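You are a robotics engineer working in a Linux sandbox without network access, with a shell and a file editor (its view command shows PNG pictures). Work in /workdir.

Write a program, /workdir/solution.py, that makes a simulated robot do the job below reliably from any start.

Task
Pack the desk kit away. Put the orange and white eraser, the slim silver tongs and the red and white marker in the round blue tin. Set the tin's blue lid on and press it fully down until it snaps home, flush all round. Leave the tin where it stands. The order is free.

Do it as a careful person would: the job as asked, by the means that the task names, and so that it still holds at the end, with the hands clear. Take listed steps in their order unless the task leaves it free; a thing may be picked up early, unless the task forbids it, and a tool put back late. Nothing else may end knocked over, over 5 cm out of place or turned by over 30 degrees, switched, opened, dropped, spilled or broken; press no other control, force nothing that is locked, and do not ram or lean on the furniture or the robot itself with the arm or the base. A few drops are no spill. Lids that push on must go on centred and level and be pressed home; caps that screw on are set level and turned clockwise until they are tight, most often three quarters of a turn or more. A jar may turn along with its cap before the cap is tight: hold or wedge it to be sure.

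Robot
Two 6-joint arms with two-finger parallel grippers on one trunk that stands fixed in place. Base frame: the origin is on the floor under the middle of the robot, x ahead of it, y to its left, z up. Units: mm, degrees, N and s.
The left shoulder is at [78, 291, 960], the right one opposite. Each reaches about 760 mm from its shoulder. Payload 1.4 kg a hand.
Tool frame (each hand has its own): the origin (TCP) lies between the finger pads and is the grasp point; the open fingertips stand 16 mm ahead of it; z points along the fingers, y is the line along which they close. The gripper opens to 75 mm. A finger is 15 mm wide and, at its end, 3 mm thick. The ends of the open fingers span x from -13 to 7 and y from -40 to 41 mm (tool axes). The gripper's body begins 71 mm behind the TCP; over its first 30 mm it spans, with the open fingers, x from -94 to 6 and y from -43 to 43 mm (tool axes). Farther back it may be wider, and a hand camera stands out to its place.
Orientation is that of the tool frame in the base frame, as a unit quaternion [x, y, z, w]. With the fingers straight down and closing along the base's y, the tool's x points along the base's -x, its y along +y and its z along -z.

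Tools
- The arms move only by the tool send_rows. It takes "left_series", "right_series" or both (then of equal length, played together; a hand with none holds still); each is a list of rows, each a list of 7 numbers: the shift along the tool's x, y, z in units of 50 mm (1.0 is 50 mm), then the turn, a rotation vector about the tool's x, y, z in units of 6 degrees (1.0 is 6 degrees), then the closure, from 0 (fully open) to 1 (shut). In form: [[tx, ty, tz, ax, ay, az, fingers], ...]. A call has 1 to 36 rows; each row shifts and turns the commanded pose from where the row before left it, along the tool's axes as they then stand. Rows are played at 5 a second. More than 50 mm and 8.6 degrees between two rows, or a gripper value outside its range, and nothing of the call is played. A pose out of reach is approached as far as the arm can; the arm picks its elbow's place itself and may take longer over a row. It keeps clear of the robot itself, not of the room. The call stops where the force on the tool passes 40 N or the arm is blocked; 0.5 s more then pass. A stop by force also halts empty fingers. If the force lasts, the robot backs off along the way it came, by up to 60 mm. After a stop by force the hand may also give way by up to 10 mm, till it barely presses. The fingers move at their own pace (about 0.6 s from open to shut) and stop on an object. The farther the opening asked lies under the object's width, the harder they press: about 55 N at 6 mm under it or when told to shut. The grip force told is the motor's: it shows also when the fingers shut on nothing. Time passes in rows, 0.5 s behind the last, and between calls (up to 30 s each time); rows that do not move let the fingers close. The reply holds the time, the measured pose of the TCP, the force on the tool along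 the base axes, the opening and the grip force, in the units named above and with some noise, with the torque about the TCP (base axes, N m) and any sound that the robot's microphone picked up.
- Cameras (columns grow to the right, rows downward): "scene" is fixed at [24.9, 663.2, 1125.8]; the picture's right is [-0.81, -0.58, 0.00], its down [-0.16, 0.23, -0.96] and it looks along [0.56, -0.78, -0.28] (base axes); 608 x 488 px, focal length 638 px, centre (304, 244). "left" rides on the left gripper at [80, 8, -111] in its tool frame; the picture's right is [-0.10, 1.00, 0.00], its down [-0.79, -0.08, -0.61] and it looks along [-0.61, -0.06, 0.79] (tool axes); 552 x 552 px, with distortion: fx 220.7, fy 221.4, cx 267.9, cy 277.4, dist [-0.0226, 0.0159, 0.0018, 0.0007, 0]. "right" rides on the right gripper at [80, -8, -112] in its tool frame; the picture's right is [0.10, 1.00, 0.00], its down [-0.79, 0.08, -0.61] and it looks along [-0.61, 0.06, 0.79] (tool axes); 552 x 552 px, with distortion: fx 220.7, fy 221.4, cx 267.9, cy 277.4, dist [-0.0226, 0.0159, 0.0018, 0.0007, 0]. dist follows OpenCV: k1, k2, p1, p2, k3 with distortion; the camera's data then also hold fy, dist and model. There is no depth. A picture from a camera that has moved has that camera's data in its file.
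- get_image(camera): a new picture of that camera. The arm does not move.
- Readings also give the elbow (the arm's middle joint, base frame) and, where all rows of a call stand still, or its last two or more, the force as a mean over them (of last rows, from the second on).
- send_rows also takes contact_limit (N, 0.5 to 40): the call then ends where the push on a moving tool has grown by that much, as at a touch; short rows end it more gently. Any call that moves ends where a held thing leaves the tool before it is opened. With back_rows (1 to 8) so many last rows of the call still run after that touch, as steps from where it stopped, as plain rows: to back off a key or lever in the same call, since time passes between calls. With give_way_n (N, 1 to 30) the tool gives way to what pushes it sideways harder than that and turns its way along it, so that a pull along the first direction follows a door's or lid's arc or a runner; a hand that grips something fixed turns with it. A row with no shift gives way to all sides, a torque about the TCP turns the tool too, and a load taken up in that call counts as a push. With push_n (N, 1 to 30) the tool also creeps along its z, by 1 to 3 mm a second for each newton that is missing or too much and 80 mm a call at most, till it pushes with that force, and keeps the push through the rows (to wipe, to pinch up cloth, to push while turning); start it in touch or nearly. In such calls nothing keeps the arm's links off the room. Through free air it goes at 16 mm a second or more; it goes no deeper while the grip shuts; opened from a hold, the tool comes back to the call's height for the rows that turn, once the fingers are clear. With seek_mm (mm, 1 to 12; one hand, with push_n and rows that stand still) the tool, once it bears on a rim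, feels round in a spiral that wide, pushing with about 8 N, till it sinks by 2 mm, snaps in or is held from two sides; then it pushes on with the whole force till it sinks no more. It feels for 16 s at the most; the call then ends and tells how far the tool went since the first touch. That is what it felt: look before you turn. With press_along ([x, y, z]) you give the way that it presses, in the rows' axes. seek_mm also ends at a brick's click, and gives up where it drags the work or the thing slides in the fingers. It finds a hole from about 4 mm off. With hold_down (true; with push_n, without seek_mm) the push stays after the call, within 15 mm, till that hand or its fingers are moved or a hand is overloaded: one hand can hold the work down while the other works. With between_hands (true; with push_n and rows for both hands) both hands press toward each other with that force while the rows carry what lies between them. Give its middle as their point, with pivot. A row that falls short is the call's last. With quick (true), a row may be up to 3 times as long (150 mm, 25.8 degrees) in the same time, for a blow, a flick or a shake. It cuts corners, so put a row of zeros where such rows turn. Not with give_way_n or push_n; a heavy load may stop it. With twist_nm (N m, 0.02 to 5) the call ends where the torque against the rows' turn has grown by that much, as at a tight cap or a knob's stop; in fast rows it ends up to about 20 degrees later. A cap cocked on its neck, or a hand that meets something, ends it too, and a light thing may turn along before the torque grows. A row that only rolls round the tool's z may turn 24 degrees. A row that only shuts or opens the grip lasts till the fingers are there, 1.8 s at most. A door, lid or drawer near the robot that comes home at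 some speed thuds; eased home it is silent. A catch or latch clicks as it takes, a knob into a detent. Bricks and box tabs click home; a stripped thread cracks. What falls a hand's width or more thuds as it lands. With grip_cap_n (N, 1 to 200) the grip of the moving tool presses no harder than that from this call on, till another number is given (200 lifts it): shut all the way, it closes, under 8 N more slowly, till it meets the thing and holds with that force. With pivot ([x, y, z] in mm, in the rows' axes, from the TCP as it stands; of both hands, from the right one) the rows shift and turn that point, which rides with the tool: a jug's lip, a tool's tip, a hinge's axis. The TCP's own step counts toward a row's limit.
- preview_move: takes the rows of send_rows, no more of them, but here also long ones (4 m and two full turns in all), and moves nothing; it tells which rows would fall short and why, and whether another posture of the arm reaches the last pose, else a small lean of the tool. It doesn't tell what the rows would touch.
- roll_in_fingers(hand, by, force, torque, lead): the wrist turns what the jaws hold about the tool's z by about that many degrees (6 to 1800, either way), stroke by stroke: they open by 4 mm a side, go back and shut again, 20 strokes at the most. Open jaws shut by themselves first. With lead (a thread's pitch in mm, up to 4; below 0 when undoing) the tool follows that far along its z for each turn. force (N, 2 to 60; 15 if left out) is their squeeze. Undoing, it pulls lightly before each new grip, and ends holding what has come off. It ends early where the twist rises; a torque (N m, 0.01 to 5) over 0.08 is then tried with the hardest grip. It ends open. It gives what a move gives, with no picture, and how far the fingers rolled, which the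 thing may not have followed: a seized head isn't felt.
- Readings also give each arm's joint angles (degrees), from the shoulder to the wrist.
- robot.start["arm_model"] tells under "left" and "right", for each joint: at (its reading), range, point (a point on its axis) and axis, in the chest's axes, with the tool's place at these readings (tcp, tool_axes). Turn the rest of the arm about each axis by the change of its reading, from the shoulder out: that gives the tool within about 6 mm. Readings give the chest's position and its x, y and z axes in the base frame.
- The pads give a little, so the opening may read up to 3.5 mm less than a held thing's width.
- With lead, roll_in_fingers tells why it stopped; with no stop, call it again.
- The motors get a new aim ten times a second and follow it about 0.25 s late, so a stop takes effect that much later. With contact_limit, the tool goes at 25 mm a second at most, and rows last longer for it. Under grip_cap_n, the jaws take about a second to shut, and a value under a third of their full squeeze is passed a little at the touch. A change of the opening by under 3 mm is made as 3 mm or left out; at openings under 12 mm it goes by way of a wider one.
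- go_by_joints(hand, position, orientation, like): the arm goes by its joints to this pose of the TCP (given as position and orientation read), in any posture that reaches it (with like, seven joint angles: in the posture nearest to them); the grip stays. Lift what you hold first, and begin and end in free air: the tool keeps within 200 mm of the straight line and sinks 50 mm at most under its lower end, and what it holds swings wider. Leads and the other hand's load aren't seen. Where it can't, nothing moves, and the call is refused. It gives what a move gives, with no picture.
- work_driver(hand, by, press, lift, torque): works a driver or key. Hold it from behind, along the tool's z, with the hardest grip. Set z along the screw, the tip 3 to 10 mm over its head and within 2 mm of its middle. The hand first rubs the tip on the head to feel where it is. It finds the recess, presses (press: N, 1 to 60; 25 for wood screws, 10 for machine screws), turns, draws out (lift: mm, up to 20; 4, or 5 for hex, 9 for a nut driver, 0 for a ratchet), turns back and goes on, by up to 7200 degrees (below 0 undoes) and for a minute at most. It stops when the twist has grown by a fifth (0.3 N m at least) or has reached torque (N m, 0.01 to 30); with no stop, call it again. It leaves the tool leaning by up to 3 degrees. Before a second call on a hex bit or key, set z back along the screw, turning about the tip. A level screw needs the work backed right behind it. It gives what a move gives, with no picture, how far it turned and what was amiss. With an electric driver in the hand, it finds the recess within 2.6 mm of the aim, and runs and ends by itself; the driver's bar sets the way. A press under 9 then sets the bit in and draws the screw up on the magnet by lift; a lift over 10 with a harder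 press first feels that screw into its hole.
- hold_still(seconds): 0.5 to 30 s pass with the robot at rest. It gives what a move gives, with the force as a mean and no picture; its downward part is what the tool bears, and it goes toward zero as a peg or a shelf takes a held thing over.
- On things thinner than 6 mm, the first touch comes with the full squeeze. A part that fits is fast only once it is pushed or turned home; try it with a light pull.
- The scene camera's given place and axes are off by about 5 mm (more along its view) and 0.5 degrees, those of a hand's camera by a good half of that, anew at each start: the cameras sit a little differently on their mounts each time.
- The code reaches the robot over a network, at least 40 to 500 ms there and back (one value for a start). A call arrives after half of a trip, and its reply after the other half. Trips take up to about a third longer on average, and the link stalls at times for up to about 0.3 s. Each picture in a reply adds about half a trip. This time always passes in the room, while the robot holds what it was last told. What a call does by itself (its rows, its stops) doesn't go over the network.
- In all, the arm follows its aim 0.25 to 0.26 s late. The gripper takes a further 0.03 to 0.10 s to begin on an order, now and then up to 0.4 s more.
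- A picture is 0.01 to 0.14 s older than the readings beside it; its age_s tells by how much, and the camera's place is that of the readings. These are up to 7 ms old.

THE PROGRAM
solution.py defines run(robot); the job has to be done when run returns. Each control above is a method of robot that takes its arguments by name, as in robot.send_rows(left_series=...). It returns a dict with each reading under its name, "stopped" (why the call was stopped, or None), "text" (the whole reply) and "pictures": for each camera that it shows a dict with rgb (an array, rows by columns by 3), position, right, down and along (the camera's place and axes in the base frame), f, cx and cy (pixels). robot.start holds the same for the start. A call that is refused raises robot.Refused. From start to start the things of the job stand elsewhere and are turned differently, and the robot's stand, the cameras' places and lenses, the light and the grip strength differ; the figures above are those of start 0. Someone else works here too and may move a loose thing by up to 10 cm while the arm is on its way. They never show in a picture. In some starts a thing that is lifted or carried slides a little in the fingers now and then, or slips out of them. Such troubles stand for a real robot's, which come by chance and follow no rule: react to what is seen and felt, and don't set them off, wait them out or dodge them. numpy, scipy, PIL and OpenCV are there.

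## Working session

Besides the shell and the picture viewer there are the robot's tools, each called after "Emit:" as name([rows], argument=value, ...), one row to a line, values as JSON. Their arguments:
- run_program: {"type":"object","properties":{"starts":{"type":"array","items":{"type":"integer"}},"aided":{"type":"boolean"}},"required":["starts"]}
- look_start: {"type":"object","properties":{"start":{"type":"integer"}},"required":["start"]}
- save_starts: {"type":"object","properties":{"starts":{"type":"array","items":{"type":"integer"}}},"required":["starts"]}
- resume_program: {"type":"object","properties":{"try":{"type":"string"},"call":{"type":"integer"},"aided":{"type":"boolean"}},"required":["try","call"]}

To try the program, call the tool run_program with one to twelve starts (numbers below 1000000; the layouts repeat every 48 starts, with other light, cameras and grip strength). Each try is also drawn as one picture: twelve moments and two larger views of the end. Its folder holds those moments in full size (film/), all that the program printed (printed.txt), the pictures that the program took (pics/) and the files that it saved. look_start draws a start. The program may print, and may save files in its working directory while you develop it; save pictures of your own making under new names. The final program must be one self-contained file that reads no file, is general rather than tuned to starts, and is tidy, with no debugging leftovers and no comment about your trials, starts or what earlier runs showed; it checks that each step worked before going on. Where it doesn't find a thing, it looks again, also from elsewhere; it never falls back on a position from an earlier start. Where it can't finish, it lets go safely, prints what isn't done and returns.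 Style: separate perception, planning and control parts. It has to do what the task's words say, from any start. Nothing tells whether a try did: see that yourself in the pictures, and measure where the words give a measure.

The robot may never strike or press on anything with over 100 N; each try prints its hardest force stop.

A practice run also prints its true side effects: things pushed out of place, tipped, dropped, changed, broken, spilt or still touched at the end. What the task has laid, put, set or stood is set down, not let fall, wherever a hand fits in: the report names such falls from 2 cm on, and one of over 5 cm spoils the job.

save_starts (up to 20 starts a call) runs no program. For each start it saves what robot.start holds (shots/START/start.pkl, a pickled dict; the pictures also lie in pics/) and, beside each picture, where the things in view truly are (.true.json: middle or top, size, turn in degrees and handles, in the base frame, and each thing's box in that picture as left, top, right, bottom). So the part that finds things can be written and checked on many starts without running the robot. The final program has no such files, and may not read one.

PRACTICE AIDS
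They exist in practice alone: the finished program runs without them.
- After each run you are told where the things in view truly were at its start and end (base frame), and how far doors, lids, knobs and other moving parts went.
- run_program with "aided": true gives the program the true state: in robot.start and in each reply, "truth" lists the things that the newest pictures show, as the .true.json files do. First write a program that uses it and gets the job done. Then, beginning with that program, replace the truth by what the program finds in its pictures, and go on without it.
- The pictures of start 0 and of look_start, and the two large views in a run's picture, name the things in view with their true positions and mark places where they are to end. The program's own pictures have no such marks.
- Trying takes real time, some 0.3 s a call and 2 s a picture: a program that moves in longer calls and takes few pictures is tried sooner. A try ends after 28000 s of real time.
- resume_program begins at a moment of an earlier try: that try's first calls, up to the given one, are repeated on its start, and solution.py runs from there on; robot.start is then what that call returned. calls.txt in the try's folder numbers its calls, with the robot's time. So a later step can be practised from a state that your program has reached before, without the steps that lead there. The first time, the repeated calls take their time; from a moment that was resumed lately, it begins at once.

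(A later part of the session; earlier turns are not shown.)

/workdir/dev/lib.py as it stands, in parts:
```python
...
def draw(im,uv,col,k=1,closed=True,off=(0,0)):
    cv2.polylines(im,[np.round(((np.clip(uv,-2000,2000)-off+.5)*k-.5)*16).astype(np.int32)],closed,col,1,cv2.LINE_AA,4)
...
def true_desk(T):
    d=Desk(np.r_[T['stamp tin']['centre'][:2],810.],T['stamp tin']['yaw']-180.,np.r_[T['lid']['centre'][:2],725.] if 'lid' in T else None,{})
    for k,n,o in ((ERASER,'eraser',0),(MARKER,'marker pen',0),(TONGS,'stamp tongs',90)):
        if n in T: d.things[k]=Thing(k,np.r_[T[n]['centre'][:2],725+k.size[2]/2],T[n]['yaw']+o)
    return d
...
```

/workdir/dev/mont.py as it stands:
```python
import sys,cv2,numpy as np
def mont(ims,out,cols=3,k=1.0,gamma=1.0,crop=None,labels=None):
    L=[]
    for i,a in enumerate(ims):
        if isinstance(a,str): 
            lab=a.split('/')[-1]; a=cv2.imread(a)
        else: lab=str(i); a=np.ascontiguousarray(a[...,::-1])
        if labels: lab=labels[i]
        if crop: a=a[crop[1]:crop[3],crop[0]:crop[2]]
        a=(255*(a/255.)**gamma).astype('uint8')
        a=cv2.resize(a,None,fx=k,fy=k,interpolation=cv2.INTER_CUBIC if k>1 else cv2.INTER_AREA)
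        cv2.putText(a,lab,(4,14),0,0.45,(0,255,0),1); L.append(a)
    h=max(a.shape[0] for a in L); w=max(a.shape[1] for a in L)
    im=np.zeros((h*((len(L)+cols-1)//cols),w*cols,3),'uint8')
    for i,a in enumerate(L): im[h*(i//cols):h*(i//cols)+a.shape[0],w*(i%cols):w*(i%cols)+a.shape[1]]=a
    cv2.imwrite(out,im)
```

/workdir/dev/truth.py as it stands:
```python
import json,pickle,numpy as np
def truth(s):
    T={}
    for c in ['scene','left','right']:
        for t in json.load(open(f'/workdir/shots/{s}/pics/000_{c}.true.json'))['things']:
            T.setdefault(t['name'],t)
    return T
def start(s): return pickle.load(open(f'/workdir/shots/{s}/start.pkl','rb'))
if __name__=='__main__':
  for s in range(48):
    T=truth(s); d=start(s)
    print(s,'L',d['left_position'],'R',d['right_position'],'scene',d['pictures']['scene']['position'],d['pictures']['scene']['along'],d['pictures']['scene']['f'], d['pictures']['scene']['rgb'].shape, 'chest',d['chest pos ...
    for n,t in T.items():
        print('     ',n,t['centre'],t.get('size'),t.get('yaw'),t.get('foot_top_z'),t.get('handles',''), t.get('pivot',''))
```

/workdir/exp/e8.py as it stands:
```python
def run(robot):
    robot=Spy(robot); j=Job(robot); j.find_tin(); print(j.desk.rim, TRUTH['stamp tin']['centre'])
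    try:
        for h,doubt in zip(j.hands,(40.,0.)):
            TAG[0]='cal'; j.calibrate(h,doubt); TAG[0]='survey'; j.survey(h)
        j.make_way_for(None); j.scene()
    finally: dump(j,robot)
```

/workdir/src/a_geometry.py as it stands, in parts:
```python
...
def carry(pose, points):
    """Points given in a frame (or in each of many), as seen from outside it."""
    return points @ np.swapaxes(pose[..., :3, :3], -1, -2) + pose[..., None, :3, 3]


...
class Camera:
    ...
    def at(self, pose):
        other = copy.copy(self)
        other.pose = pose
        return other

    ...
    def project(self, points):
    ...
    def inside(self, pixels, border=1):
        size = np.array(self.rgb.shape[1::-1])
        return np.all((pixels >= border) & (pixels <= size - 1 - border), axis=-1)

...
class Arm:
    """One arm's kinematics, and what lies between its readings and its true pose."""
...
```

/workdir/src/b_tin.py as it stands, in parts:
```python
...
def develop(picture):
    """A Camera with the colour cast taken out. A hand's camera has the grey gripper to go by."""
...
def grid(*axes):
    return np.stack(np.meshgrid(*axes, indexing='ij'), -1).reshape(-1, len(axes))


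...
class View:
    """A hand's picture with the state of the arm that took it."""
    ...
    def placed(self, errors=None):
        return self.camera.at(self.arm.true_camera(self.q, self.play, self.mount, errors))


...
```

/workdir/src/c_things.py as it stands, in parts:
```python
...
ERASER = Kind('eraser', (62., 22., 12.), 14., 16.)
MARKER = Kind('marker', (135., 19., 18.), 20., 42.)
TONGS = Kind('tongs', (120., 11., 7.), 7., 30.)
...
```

Emit:
run_program(starts=[0,5,6,9,13,20,29,35,36,40,44,47], aided=true)

```text
start 0: the program ran to its end; ended at 97 s after 67 calls; force stops 0; side effects: none; picture: runs/016_start0/film.png
truly, at the start (base frame, mm): eraser middle [448.0, -50.0, 731.0], turned 104.0 degrees; stamp tin middle [605.0, -50.0, 767.0], turned 180.0 degrees; stamp tongs middle [445.0, 165.0, 726.0], turned 86.0 degrees; marker pen middle [590.0, 200.0, 734.0], turned -67.0 degrees; lid middle [555.0, -290.0, 742.0], turned 180.0 degrees; stamp tongs leg middle [455.0, 164.0, 731.0], turned to -0.0 degrees (shut 0.0, open 4.0); hole punch lever middle [625.0, -40.0, 787.0], turned to -0.0 degrees (shut 0.0, open 16.0)
truly, at the end (base frame, mm): eraser middle [448.0, -50.0, 731.0], turned 104.0 degrees; stamp tin middle [605.0, -50.0, 767.0], turned 180.0 degrees; stamp tongs middle [445.0, 165.0, 726.0], turned 86.0 degrees; marker pen middle [590.0, 200.0, 734.0], turned -67.0 degrees; lid middle [555.0, -290.0, 742.0], turned 180.0 degrees; stamp tongs leg middle [455.0, 164.0, 731.0], turned to -0.0 degrees (shut 0.0, open 4.0)
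truly, parts that move: stamp tongs leg turns from 0 (shut) to 4 (open) degrees: -0 at the start, -0 to -0 on the way, -0 at the end; hole punch lever turns from 0 (shut) to 16 (open) degrees: -0 at the start, -0 to -0 on the way, -0 at the end
[602. -43. 816.] [605.0, -50.0, 767.0]
left [0, 1, 2, 3, 4, 5, 6, 7] [0.4, 0.32, 0.31, 0.51, 0.38, 0.32, 0.27, 0.3] [616.8 -61.8 806.9] [ 3.5  3.4 -5.8]
right [0, 1, 2, 3, 4, 5, 6, 7] [0.29, 0.26, 0.35, 0.29, 0.31, 0.29, 0.34, 0.29] [616.8 -61.8 806.9] [-1.6  0.3  4.3]

start 5: the program ran to its end; ended at 108 s after 67 calls; force stops 0; side effects: none; picture: runs/016_start5/film.png
truly, at the start (base frame, mm): eraser middle [287.0, 308.0, 731.0], turned -30.0 degrees; stamp tin middle [392.0, 414.0, 767.0], turned -135.0 degrees; stamp tongs middle [190.0, 465.0, 726.0], turned 45.0 degrees; marker pen middle [333.0, 644.0, 734.0], turned 17.0 degrees; lid middle [527.0, 209.0, 742.0], turned -135.0 degrees; hole punch lever middle [399.0, 435.0, 787.0], turned to -0.0 degrees (shut 0.0, open 16.0); hole punch middle [407.0, 428.0, 748.0], turned -135.0 degrees; stamp tongs leg middle [197.0, 458.0, 731.0], turned to -0.0 degrees (shut 0.0, open 4.0); rubber stamp middle [675.0, 414.0, 764.0], turned -135.0 degrees
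truly, at the end (base frame, mm): eraser middle [287.0, 308.0, 731.0], turned -30.0 degrees; stamp tin middle [392.0, 414.0, 767.0], turned -135.0 degrees; stamp tongs middle [190.0, 465.0, 726.0], turned 45.0 degrees; marker pen middle [333.0, 644.0, 734.0], turned 17.0 degrees; lid middle [527.0, 209.0, 742.0], turned -135.0 degrees; hole punch lever middle [399.0, 435.0, 787.0], turned to -0.0 degrees (shut 0.0, open 16.0); stamp tongs leg middle [197.0, 458.0, 731.0], turned to -0.0 degrees (shut 0.0, open 4.0); hole punch middle [407.0, 428.0, 748.0], turned -135.0 degrees
truly, parts that move: hole punch lever turns from 0 (shut) to 16 (open) degrees: -0 at the start, -0 to -0 on the way, -0 at the end; stamp tongs leg turns from 0 (shut) to 4 (open) degrees: -0 at the start, -0 to -0 on the way, -0 at the end
[407. 399. 800.] [392.0, 414.0, 767.0]
left [0, 1, 2, 3, 4, 5, 6, 7] [0.26, 0.24, 0.25, 0.27, 0.3, 0.29, 0.25, 0.25] [404.  413.  807.3] [ 0.9 -0.2  0.2]
right [0, 1, 2, 3, 4, 6, 7] [0.36, 0.4, 0.4, 0.31, 0.51, 0.35, 0.31] [404.  413.  807.3] [ 0.  -0.8 -1.3]

start 6: the program ran to its end; ended at 117 s after 67 calls; force stops 0; side effects: none; picture: runs/016_start6/film.png
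truly, at the start (base frame, mm): eraser middle [420.0, 37.0, 731.0], turned -140.0 degrees; stamp tin middle [532.0, -62.0, 767.0], turned 135.0 degrees; stamp tongs middle [627.0, 53.0, 726.0], turned 64.0 degrees; marker pen middle [642.0, 110.0, 734.0], turned 131.0 degrees; lid middle [327.0, -197.0, 742.0], turned 135.0 degrees; hole punch lever middle [553.0, -69.0, 787.0], turned to -0.0 degrees (shut 0.0, open 16.0); hole punch middle [546.0, -76.0, 748.0], turned 135.0 degrees
truly, at the end (base frame, mm): eraser middle [420.0, 37.0, 731.0], turned -140.0 degrees; stamp tin middle [532.0, -62.0, 767.0], turned 135.0 degrees; stamp tongs middle [627.0, 53.0, 726.0], turned 64.0 degrees; marker pen middle [642.0, 110.0, 734.0], turned 131.0 degrees; lid middle [327.0, -197.0, 742.0], turned 135.0 degrees; rubber stamp middle [532.0, -345.0, 764.0], turned 135.0 degrees; hole punch lever middle [553.0, -69.0, 787.0], turned to -0.0 degrees (shut 0.0, open 16.0); hole punch middle [546.0, -76.0, 748.0], turned 135.0 degrees
truly, parts that move: hole punch lever turns from 0 (shut) to 16 (open) degrees: -0 at the start, -0 to -0 on the way, -0 at the end; stamp tongs leg turns from 0 (shut) to 4 (open) degrees: -0 at the start, -0 to -0 on the way, -0 at the end
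[537. -59. 814.] [532.0, -62.0, 767.0]
left [0, 1, 2, 3, 4, 5, 6, 7] [0.42, 0.27, 0.34, 0.29, 0.51, 0.43, 0.28, 0.32] [524.  -61.5 810.4] [-3.8 -0.8  3.7]
right [0, 1, 2, 3, 4, 5, 6, 7] [0.31, 0.26, 0.28, 0.29, 0.29, 0.35, 0.23, 0.23] [524.  -61.5 810.4] [-3.8  2.8  2.1]

start 9: the program ran to its end; ended at 93 s after 67 calls; force stops 0; side effects: none; picture: runs/016_start9/film.png
truly, at the start (base frame, mm): eraser middle [431.0, -77.0, 731.0], turned 92.0 degrees; stamp tin middle [570.0, -82.0, 767.0], turned 180.0 degrees; stamp tongs middle [615.0, 56.0, 726.0], turned -74.0 degrees; marker pen middle [522.0, 250.0, 734.0], turned -143.0 degrees; lid middle [520.0, -322.0, 742.0], turned 180.0 degrees; hole punch lever middle [590.0, -72.0, 787.0], turned to -0.0 degrees (shut 0.0, open 16.0); hole punch middle [590.0, -82.0, 748.0], turned 180.0 degrees; stamp tongs leg middle [605.0, 53.0, 731.0], turned to -0.0 degrees (shut 0.0, open 4.0)
truly, at the end (base frame, mm): eraser middle [431.0, -77.0, 731.0], turned 92.0 degrees; stamp tin middle [570.0, -82.0, 767.0], turned 180.0 degrees; stamp tongs middle [615.0, 56.0, 726.0], turned -74.0 degrees; marker pen middle [522.0, 250.0, 734.0], turned -143.0 degrees; lid middle [520.0, -322.0, 742.0], turned 180.0 degrees
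truly, parts that move: hole punch lever turns from 0 (shut) to 16 (open) degrees: -0 at the start, -0 to -0 on the way, -0 at the end; stamp tongs leg turns from 0 (shut) to 4 (open) degrees: -0 at the start, -0 to -0 on the way, -0 at the end
[ 569. -115.  798.] [570.0, -82.0, 767.0]
left [0, 1, 2, 3, 4, 5, 6, 7] [0.37, 0.31, 0.4, 0.39, 0.55, 0.44, 0.33, 0.54] [557.6 -94.4 807.4] [-2.9  1.5 -1. ]
right [0, 1, 2, 3, 4, 5, 6, 7] [0.25, 0.34, 0.29, 0.32, 0.23, 0.24, 0.27, 0.4] [557.6 -94.4 807.4] [4.7 2.3 3.8]

start 13: the program ran to its end; ended at 93 s after 67 calls; force stops 0; side effects: none; picture: runs/016_start13/film.png
truly, at the start (base frame, mm): eraser middle [434.0, 45.0, 731.0], turned -104.0 degrees; stamp tin middle [570.0, 68.0, 767.0], turned 180.0 degrees; stamp tongs middle [439.0, 170.0, 726.0], turned -14.0 degrees; marker pen middle [606.0, 227.0, 734.0], turned 16.0 degrees; lid middle [520.0, -172.0, 742.0], turned 180.0 degrees; stamp tongs leg middle [437.0, 160.0, 731.0], turned to -0.0 degrees (shut 0.0, open 4.0); hole punch lever middle [590.0, 78.0, 787.0], turned to -0.0 degrees (shut 0.0, open 16.0); hole punch middle [590.0, 68.0, 748.0], turned 180.0 degrees
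truly, at the end (base frame, mm): eraser middle [434.0, 45.0, 731.0], turned -104.0 degrees; stamp tin middle [570.0, 68.0, 767.0], turned 180.0 degrees; stamp tongs middle [439.0, 170.0, 726.0], turned -14.0 degrees; marker pen middle [606.0, 227.0, 734.0], turned 16.0 degrees; lid middle [520.0, -172.0, 742.0], turned 180.0 degrees; stamp tongs leg middle [437.0, 160.0, 731.0], turned to -0.0 degrees (shut 0.0, open 4.0)
truly, parts that move: stamp tongs leg turns from 0 (shut) to 4 (open) degrees: -0 at the start, -0 to -0 on the way, -0 at the end; hole punch lever turns from 0 (shut) to 16 (open) degrees: -0 at the start, -0 to -0 on the way, -0 at the end
[563.  73. 813.] [570.0, 68.0, 767.0]
left [0, 1, 2, 3, 4, 5, 6, 7] [0.32, 0.27, 0.26, 0.28, 0.28, 0.29, 0.25, 0.27] [564.2  55.9 807.2] [-1.4  2.6  4.1]
right [0, 1, 2, 3, 4, 5, 6, 7] [0.4, 0.34, 0.36, 0.34, 0.39, 0.37, 0.43, 0.25] [564.2  55.9 807.2] [-1.4  1.  -1.8]

start 20: the program ran to its end; ended at 96 s after 67 calls; force stops 0; side effects: none; picture: runs/016_start20/film.png
truly, at the start (base frame, mm): eraser middle [528.0, 48.0, 731.0], turned -85.0 degrees; stamp tin middle [656.0, 50.0, 767.0], turned 180.0 degrees; stamp tongs middle [530.0, 224.0, 726.0], turned -179.0 degrees; marker pen middle [730.0, 244.0, 734.0], turned 115.0 degrees; lid middle [606.0, -190.0, 742.0], turned -180.0 degrees; stamp tongs leg middle [530.0, 234.0, 731.0], turned to -0.0 degrees (shut 0.0, open 4.0); hole punch lever middle [676.0, 60.0, 787.0], turned to -0.0 degrees (shut 0.0, open 16.0)
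truly, at the end (base frame, mm): eraser middle [528.0, 48.0, 731.0], turned -85.0 degrees; stamp tin middle [656.0, 50.0, 767.0], turned 180.0 degrees; stamp tongs middle [530.0, 224.0, 726.0], turned -179.0 degrees; marker pen middle [730.0, 244.0, 734.0], turned 115.0 degrees; lid middle [606.0, -190.0, 742.0], turned -180.0 degrees; stamp tongs leg middle [530.0, 234.0, 731.0], turned to -0.0 degrees (shut 0.0, open 4.0)
truly, parts that move: stamp tongs leg turns from 0 (shut) to 4 (open) degrees: -0 at the start, -0 to -0 on the way, -0 at the end; hole punch lever turns from 0 (shut) to 16 (open) degrees: -0 at the start, -0 to -0 on the way, -0 at the end
[642.  40. 823.] [656.0, 50.0, 767.0]
left [0, 1, 2, 3, 4, 5, 6, 7] [0.39, 0.25, 0.29, 0.39, 0.62, 0.65, 0.28, 0.32] [656.1  50.3 809.2] [ 6.1  2.1 -7. ]
right [0, 1, 2, 3, 4, 5, 6, 7] [0.39, 0.26, 0.33, 0.49, 0.54, 0.5, 0.39, 0.25] [656.1  50.3 809.2] [ 0.9 -2.5 -0.4]

start 29: the program ran to its end; ended at 95 s after 67 calls; force stops 0; side effects: none; picture: runs/016_start29/film.png
truly, at the start (base frame, mm): eraser middle [434.0, -14.0, 731.0], turned 131.0 degrees; stamp tin middle [640.0, 0.0, 767.0], turned 180.0 degrees; stamp tongs middle [618.0, 179.0, 726.0], turned -1.0 degrees; marker pen middle [609.0, 284.0, 734.0], turned 176.0 degrees; lid middle [590.0, -240.0, 742.0], turned 180.0 degrees; stamp tongs leg middle [618.0, 169.0, 731.0], turned to -0.0 degrees (shut 0.0, open 4.0); hole punch lever middle [660.0, 10.0, 787.0], turned to -0.0 degrees (shut 0.0, open 16.0)
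truly, at the end (base frame, mm): eraser middle [434.0, -14.0, 731.0], turned 131.0 degrees; stamp tin middle [640.0, 0.0, 767.0], turned 180.0 degrees; stamp tongs middle [618.0, 179.0, 726.0], turned -1.0 degrees; marker pen middle [609.0, 284.0, 734.0], turned 176.0 degrees; lid middle [590.0, -240.0, 742.0], turned 180.0 degrees; stamp tongs leg middle [618.0, 169.0, 731.0], turned to -0.0 degrees (shut 0.0, open 4.0)
truly, parts that move: stamp tongs leg turns from 0 (shut) to 4 (open) degrees: -0 at the start, -0 to -0 on the way, -0 at the end; hole punch lever turns from 0 (shut) to 16 (open) degrees: -0 at the start, -0 to -0 on the way, -0 at the end
[645.  -3. 805.] [640.0, 0.0, 767.0]
left [0, 1, 2, 3, 4, 5, 6, 7] [0.47, 0.64, 0.39, 1.2, 0.68, 1.45, 0.48, 0.62] [620.   -5.2 821.2] [-0.   2.2  4.5]
right [0, 1, 2, 3, 4, 5, 6, 7] [0.34, 0.38, 0.26, 0.51, 0.65, 0.77, 0.34, 0.44] [620.   -5.2 821.2] [ 0.9 -1.5  3.4]

start 35: the program ran to its end; ended at 109 s after 67 calls; force stops 0; side effects: none; picture: runs/016_start35/film.png
truly, at the start (base frame, mm): eraser middle [510.0, -171.0, 731.0], turned -148.0 degrees; stamp tin middle [709.0, 0.0, 767.0], turned 180.0 degrees; stamp tongs middle [632.0, 273.0, 726.0], turned 95.0 degrees; marker pen middle [707.0, 164.0, 734.0], turned -147.0 degrees; lid middle [659.0, -240.0, 742.0], turned -180.0 degrees
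truly, at the end (base frame, mm): eraser middle [510.0, -171.0, 731.0], turned -148.0 degrees; stamp tin middle [709.0, 0.0, 767.0], turned 180.0 degrees; stamp tongs middle [632.0, 273.0, 726.0], turned 95.0 degrees; marker pen middle [707.0, 164.0, 734.0], turned -147.0 degrees; lid middle [659.0, -240.0, 742.0], turned -180.0 degrees
truly, parts that move: hole punch lever turns from 0 (shut) to 16 (open) degrees: -0 at the start, -0 to -0 on the way, -0 at the end; stamp tongs leg turns from 0 (shut) to 4 (open) degrees: -0 at the start, -0 to -0 on the way, -0 at the end
[716.   9. 816.] [709.0, 0.0, 767.0]
left [0, 1, 2, 3, 4, 5, 6, 7] [0.38, 0.27, 0.37, 0.43, 0.41, 0.52, 0.34, 0.35] [703.9   0.1 805. ] [-1.   1.  -0.6]
right [0, 1, 2, 3, 4, 5, 6, 7] [0.38, 0.28, 0.36, 0.53, 0.51, 0.6, 0.4, 0.34] [703.9   0.1 805. ] [-1.2 -0.4 -1.7]

start 36: the program ran to its end; ended at 102 s after 67 calls; force stops 0; side effects: none; picture: runs/016_start36/film.png
truly, at the start (base frame, mm): eraser middle [427.0, 65.0, 731.0], turned -75.0 degrees; stamp tin middle [570.0, 28.0, 767.0], turned 180.0 degrees; stamp tongs middle [534.0, 256.0, 726.0], turned -85.0 degrees; marker pen middle [681.0, 215.0, 734.0], turned 75.0 degrees; lid middle [520.0, -212.0, 742.0], turned -180.0 degrees; stamp tongs leg middle [524.0, 255.0, 731.0], turned to -0.0 degrees (shut 0.0, open 4.0); hole punch lever middle [590.0, 38.0, 787.0], turned to -0.0 degrees (shut 0.0, open 16.0); hole punch middle [590.0, 28.0, 748.0], turned 180.0 degrees
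truly, at the end (base frame, mm): eraser middle [427.0, 65.0, 731.0], turned -75.0 degrees; stamp tin middle [570.0, 28.0, 767.0], turned 180.0 degrees; stamp tongs middle [534.0, 256.0, 726.0], turned -85.0 degrees; marker pen middle [681.0, 215.0, 734.0], turned 75.0 degrees; lid middle [520.0, -212.0, 742.0], turned -180.0 degrees; stamp tongs leg middle [524.0, 255.0, 731.0], turned to -0.0 degrees (shut 0.0, open 4.0)
truly, parts that move: stamp tongs leg turns from 0 (shut) to 4 (open) degrees: -0 at the start, -0 to -0 on the way, -0 at the end; hole punch lever turns from 0 (shut) to 16 (open) degrees: -0 at the start, -0 to -0 on the way, -0 at the end
[569.  29. 802.] [570.0, 28.0, 767.0]
left [0, 1, 2, 3, 4, 5, 6, 7] [0.53, 0.3, 0.44, 0.35, 0.46, 0.38, 0.39, 0.47] [566.8  28.8 808.4] [ 5.5  1.8 -2.5]
right [0, 1, 2, 3, 4, 5, 6, 7] [0.31, 0.27, 0.35, 0.29, 0.35, 0.38, 0.25, 0.3] [566.8  28.8 808.4] [0.9 1.9 4.3]

start 40: the program ran to its end; ended at 92 s after 67 calls; force stops 0; side effects: none; picture: runs/016_start40/film.png
truly, at the start (base frame, mm): eraser middle [589.0, -101.0, 731.0], turned -86.0 degrees; stamp tin middle [717.0, -50.0, 767.0], turned 180.0 degrees; stamp tongs middle [518.0, 199.0, 726.0], turned -143.0 degrees; marker pen middle [720.0, 185.0, 734.0], turned -156.0 degrees; lid middle [667.0, -290.0, 742.0], turned 180.0 degrees; stamp tongs leg middle [512.0, 207.0, 731.0], turned to -0.0 degrees (shut 0.0, open 4.0)
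truly, at the end (base frame, mm): eraser middle [589.0, -101.0, 731.0], turned -86.0 degrees; stamp tin middle [717.0, -50.0, 767.0], turned 180.0 degrees; stamp tongs middle [518.0, 199.0, 726.0], turned -143.0 degrees; marker pen middle [720.0, 185.0, 734.0], turned -156.0 degrees; lid middle [667.0, -290.0, 742.0], turned 180.0 degrees; stamp tongs leg middle [512.0, 207.0, 731.0], turned to -0.0 degrees (shut 0.0, open 4.0)
truly, parts that move: stamp tongs leg turns from 0 (shut) to 4 (open) degrees: -0 at the start, -0 to -0 on the way, -0 at the end; hole punch lever turns from 0 (shut) to 16 (open) degrees: -0 at the start, -0 to -0 on the way, -0 at the end
[716. -53. 805.] [717.0, -50.0, 767.0]
left [0, 1, 2, 3, 4, 5, 6, 7] [0.31, 0.29, 0.31, 0.53, 0.26, 0.49, 0.29, 0.3] [707.6 -55.2 803.4] [ 3.3  2.5 -1.6]
right [0, 1, 2, 3, 4, 5, 6, 7] [0.35, 0.36, 0.37, 0.55, 0.29, 0.56, 0.34, 0.34] [707.6 -55.2 803.4] [ 4.5  1.2 -0.8]

start 44: the program ran to its end; ended at 95 s after 67 calls; force stops 0; side effects: none; picture: runs/016_start44/film.png
truly, at the start (base frame, mm): eraser middle [421.0, -11.0, 731.0], turned 128.0 degrees; stamp tin middle [570.0, 15.0, 767.0], turned 180.0 degrees; stamp tongs middle [498.0, 158.0, 726.0], turned 81.0 degrees; marker pen middle [698.0, 169.0, 734.0], turned 170.0 degrees; lid middle [520.0, -225.0, 742.0], turned 180.0 degrees; stamp tongs leg middle [508.0, 156.0, 731.0], turned to -0.0 degrees (shut 0.0, open 4.0); hole punch lever middle [590.0, 25.0, 787.0], turned to -0.0 degrees (shut 0.0, open 16.0); hole punch middle [590.0, 15.0, 748.0], turned 180.0 degrees
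truly, at the end (base frame, mm): eraser middle [421.0, -11.0, 731.0], turned 128.0 degrees; stamp tin middle [570.0, 15.0, 767.0], turned 180.0 degrees; stamp tongs middle [498.0, 158.0, 726.0], turned 81.0 degrees; marker pen middle [698.0, 169.0, 734.0], turned 170.0 degrees; lid middle [520.0, -225.0, 742.0], turned 180.0 degrees; stamp tongs leg middle [508.0, 156.0, 731.0], turned to -0.0 degrees (shut 0.0, open 4.0)
truly, parts that move: stamp tongs leg turns from 0 (shut) to 4 (open) degrees: -0 at the start, -0 to -0 on the way, -0 at the end; hole punch lever turns from 0 (shut) to 16 (open) degrees: -0 at the start, -0 to -0 on the way, -0 at the end
[564.  16. 809.] [570.0, 15.0, 767.0]
left [0, 1, 2, 3, 4, 5, 6, 7] [0.36, 0.3, 0.35, 0.28, 0.34, 0.35, 0.24, 0.3] [566.7  14.  810. ] [-2.1  1.6  1.3]
right [0, 1, 2, 3, 4, 5, 6, 7] [0.35, 0.27, 0.31, 0.3, 0.18, 0.29, 0.4, 0.25] [566.7  14.  810. ] [-4.1  3.5  5.3]

start 47: the program ran to its end; ended at 97 s after 67 calls; force stops 0; side effects: none; picture: runs/016_start47/film.png
truly, at the start (base frame, mm): eraser middle [476.0, 28.0, 731.0], turned -1.0 degrees; stamp tin middle [676.0, 0.0, 767.0], turned 180.0 degrees; stamp tongs middle [559.0, 83.0, 726.0], turned 0.0 degrees; marker pen middle [729.0, 196.0, 734.0], turned -113.0 degrees; lid middle [626.0, -240.0, 742.0], turned 180.0 degrees; stamp tongs leg middle [559.0, 73.0, 731.0], turned to -0.0 degrees (shut 0.0, open 4.0)
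truly, at the end (base frame, mm): eraser middle [476.0, 28.0, 731.0], turned -1.0 degrees; stamp tin middle [676.0, 0.0, 767.0], turned 180.0 degrees; stamp tongs middle [559.0, 83.0, 726.0], turned 0.0 degrees; marker pen middle [729.0, 196.0, 734.0], turned -113.0 degrees; lid middle [626.0, -240.0, 742.0], turned 180.0 degrees
truly, parts that move: stamp tongs leg turns from 0 (shut) to 4 (open) degrees: -0 at the start, -0 to -0 on the way, -0 at the end; hole punch lever turns from 0 (shut) to 16 (open) degrees: -0 at the start, -0 to -0 on the way, -0 at the end
[672. -12. 814.] [676.0, 0.0, 767.0]
left [0, 1, 2, 3, 4, 5, 6, 7] [0.48, 0.47, 0.47, 0.53, 0.53, 0.49, 0.37, 0.42] [669.9   5.6 802.9] [-2.4 -1.5  6.6]
right [0, 1, 2, 3, 4, 5, 6, 7] [0.34, 0.28, 0.47, 0.33, 0.47, 0.41, 0.31, 0.37] [669.9   5.6 802.9] [-2.4  0.6  2. ]
```

```bash
cd /workdir; ls runs/016_start0
cat >> dev/lib.py <<'E'
class Run:
    def __init__(self,path):
        import os
        if not os.path.isdir(path): path='/workdir/runs/'+path
        D=pickle.load(open(path+'/log.pkl','rb')); self.D=D; self.log=D['log']; self.rim=D['rim']; self.name=path.split('/')[-1]
        self.s=int(self.name.split('start')[1]); self.T0=truth(self.s%48)
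        self.arms={}
        for side,(e,m) in D['arms'].items():
            a=Arm(D['start'],side); a.errors=e; a.mount_shift=m; self.arms[side]=a
        self.off=self.rim-np.r_[self.T0['stamp tin']['centre'][:2],810.]
    def view(self,i):
        e=self.log[i]; v=View(develop(e['pic']),self.arms[e['side']],e['q'],e['play'],e['mount'])
        v.opening=e['opening']; return v
    def cam(self,i):
        e=self.log[i]
        if e['side']=='scene':
            c=develop(e['pic']); return c if self.D['scene_pose'] is None else c.at(self.D['scene_pose'])
        return self.view(i).placed()
    def idx(self,tag,side=None): return [i for i,e in enumerate(self.log) if e['tag'].startswith(tag) and side in (None,e['side'])]
    def desk(self,T=None):
        d=true_desk(T or self.T0); d.rim=self.rim
        if d.lid is not None: d.lid=d.lid+self.off
        for t in d.things.values(): t.centre=t.centre+self.off
        return d
def runs(pattern): return [Run(p) for p in sorted(glob.glob('/workdir/runs/'+pattern),key=lambda p:(p.split('_')[0],int(p.split('start')[1])))]
def u8(a): return np.clip(a,0,255).astype('uint8')
E
cat > dev/t41.py <<'E'
from lib import *
ims=[];lab=[]
for r in runs('016_*')[:4]:
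    for i in r.idx('survey')[:5]:
        c=r.cam(i); im=u8(c.rgb).copy(); d=r.desk()
        for t in d.things.values(): draw(im,cv2.convexHull(c.project(carry(t.pose,t.kind.points*1.3)).astype('float32'))[:,0],(0,255,0))
        ims.append(im[:330]); lab.append(f'{r.s} {i}')
mont(ims,'/tmp/m1.png',cols=5,k=.7,gamma=.8,labels=lab)
E
cd dev; python3 t41.py
```

```text
calls.txt
film
film.png
log.pkl
pics
printed.txt
solution.py
```

View /tmp/m1.png

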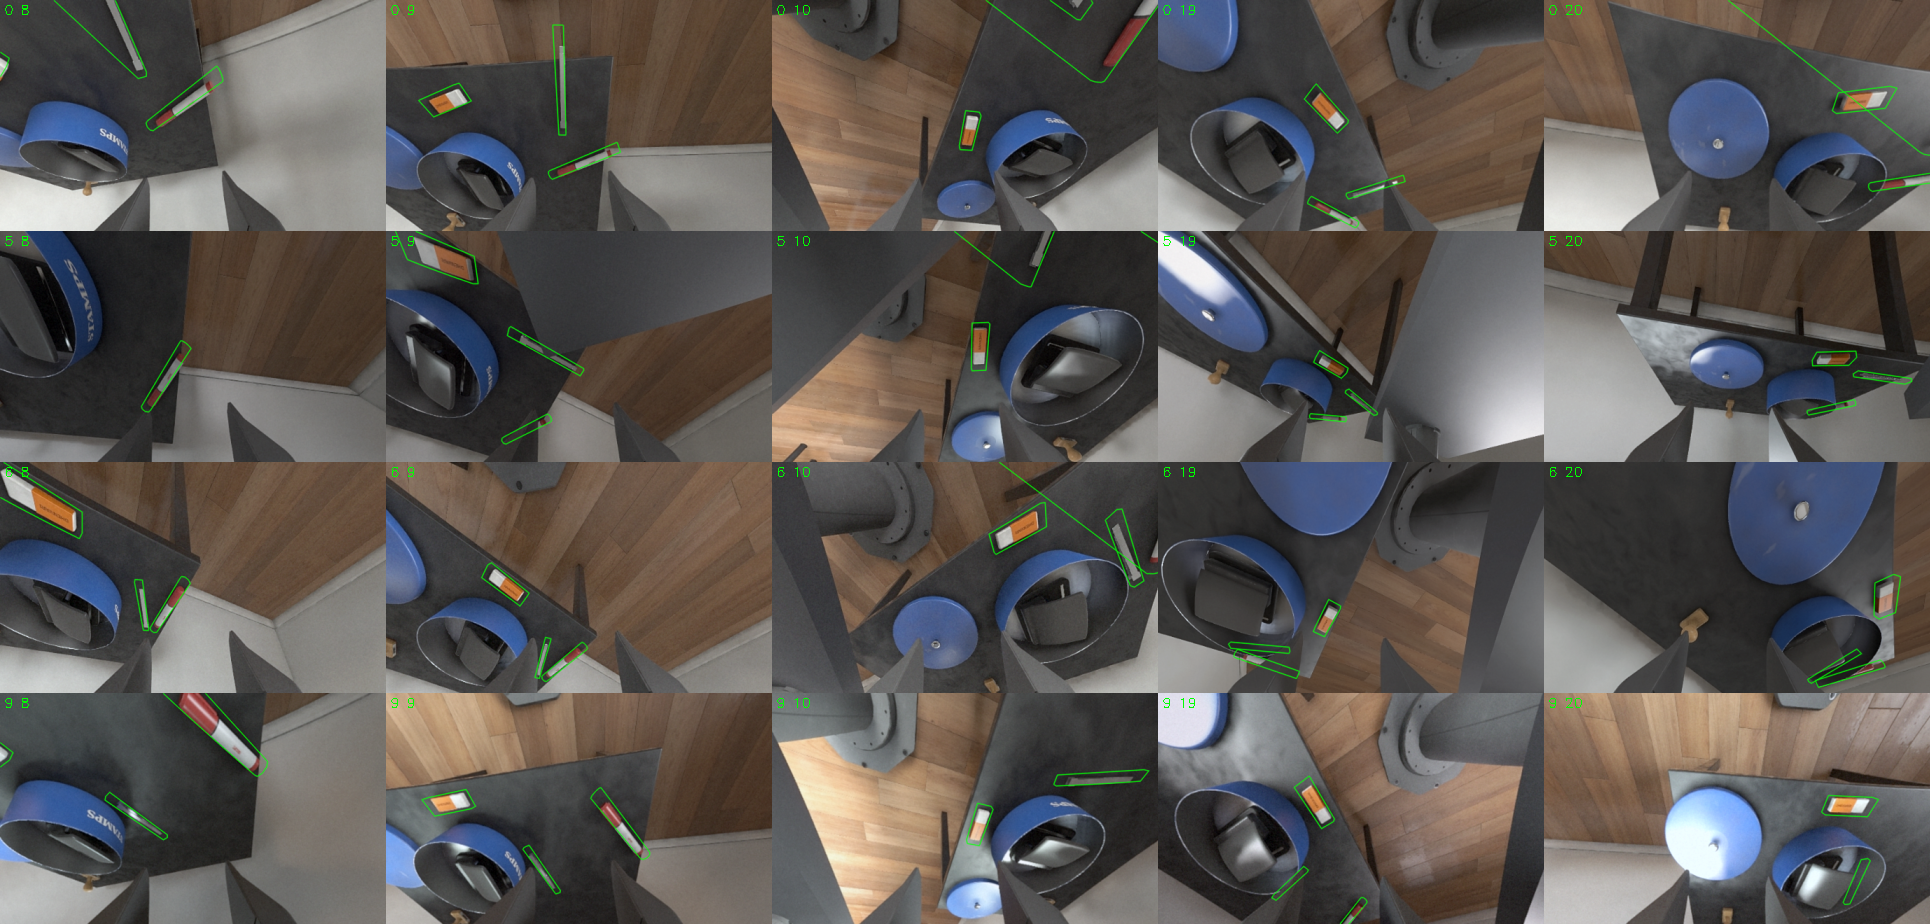

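```bash
cd /workdir; cat > dev/t42.py <<'E'
from lib import *
R=runs('016_*')
for k,name in ((TONGS,'m1'),(MARKER,'m2'),(ERASER,'m3')):
    rows=[]
    for r in R:
        d=r.desk(); t=d.things[k]; row=[]
        for i in r.idx('survey')+r.idx('cal','left'):
            c=r.cam(i)
            if not c.inside(c.project(t.centre),10): continue
            L=80 if k is not ERASER else 50
            g=grid(np.arange(-22,22.),np.arange(-L,L*1.),[0.])[:,[1,0,2]]
            uv=c.project(carry(t.pose,g)).reshape(44,2*L,2).astype('float32')
            row.append(u8(cv2.remap(c.rgb.astype('float32'),uv[...,0],uv[...,1],cv2.INTER_LINEAR)))
        n=8 if k is not ERASER else 12
        row=(row+[0*row[0]]*n)[:n]; rows.append(np.hstack([np.pad(a,((1,1),(1,1),(0,0))) for a in row]))
    im=np.vstack(rows); im=u8(255*(im/255.)**.75)
    cv2.imwrite(f'/tmp/{name}.png',cv2.resize(im[...,::-1],None,fx=1.4,fy=1.4,interpolation=cv2.INTER_CUBIC))
E
cd dev; python3 t42.py
```

```text
(no output)
```

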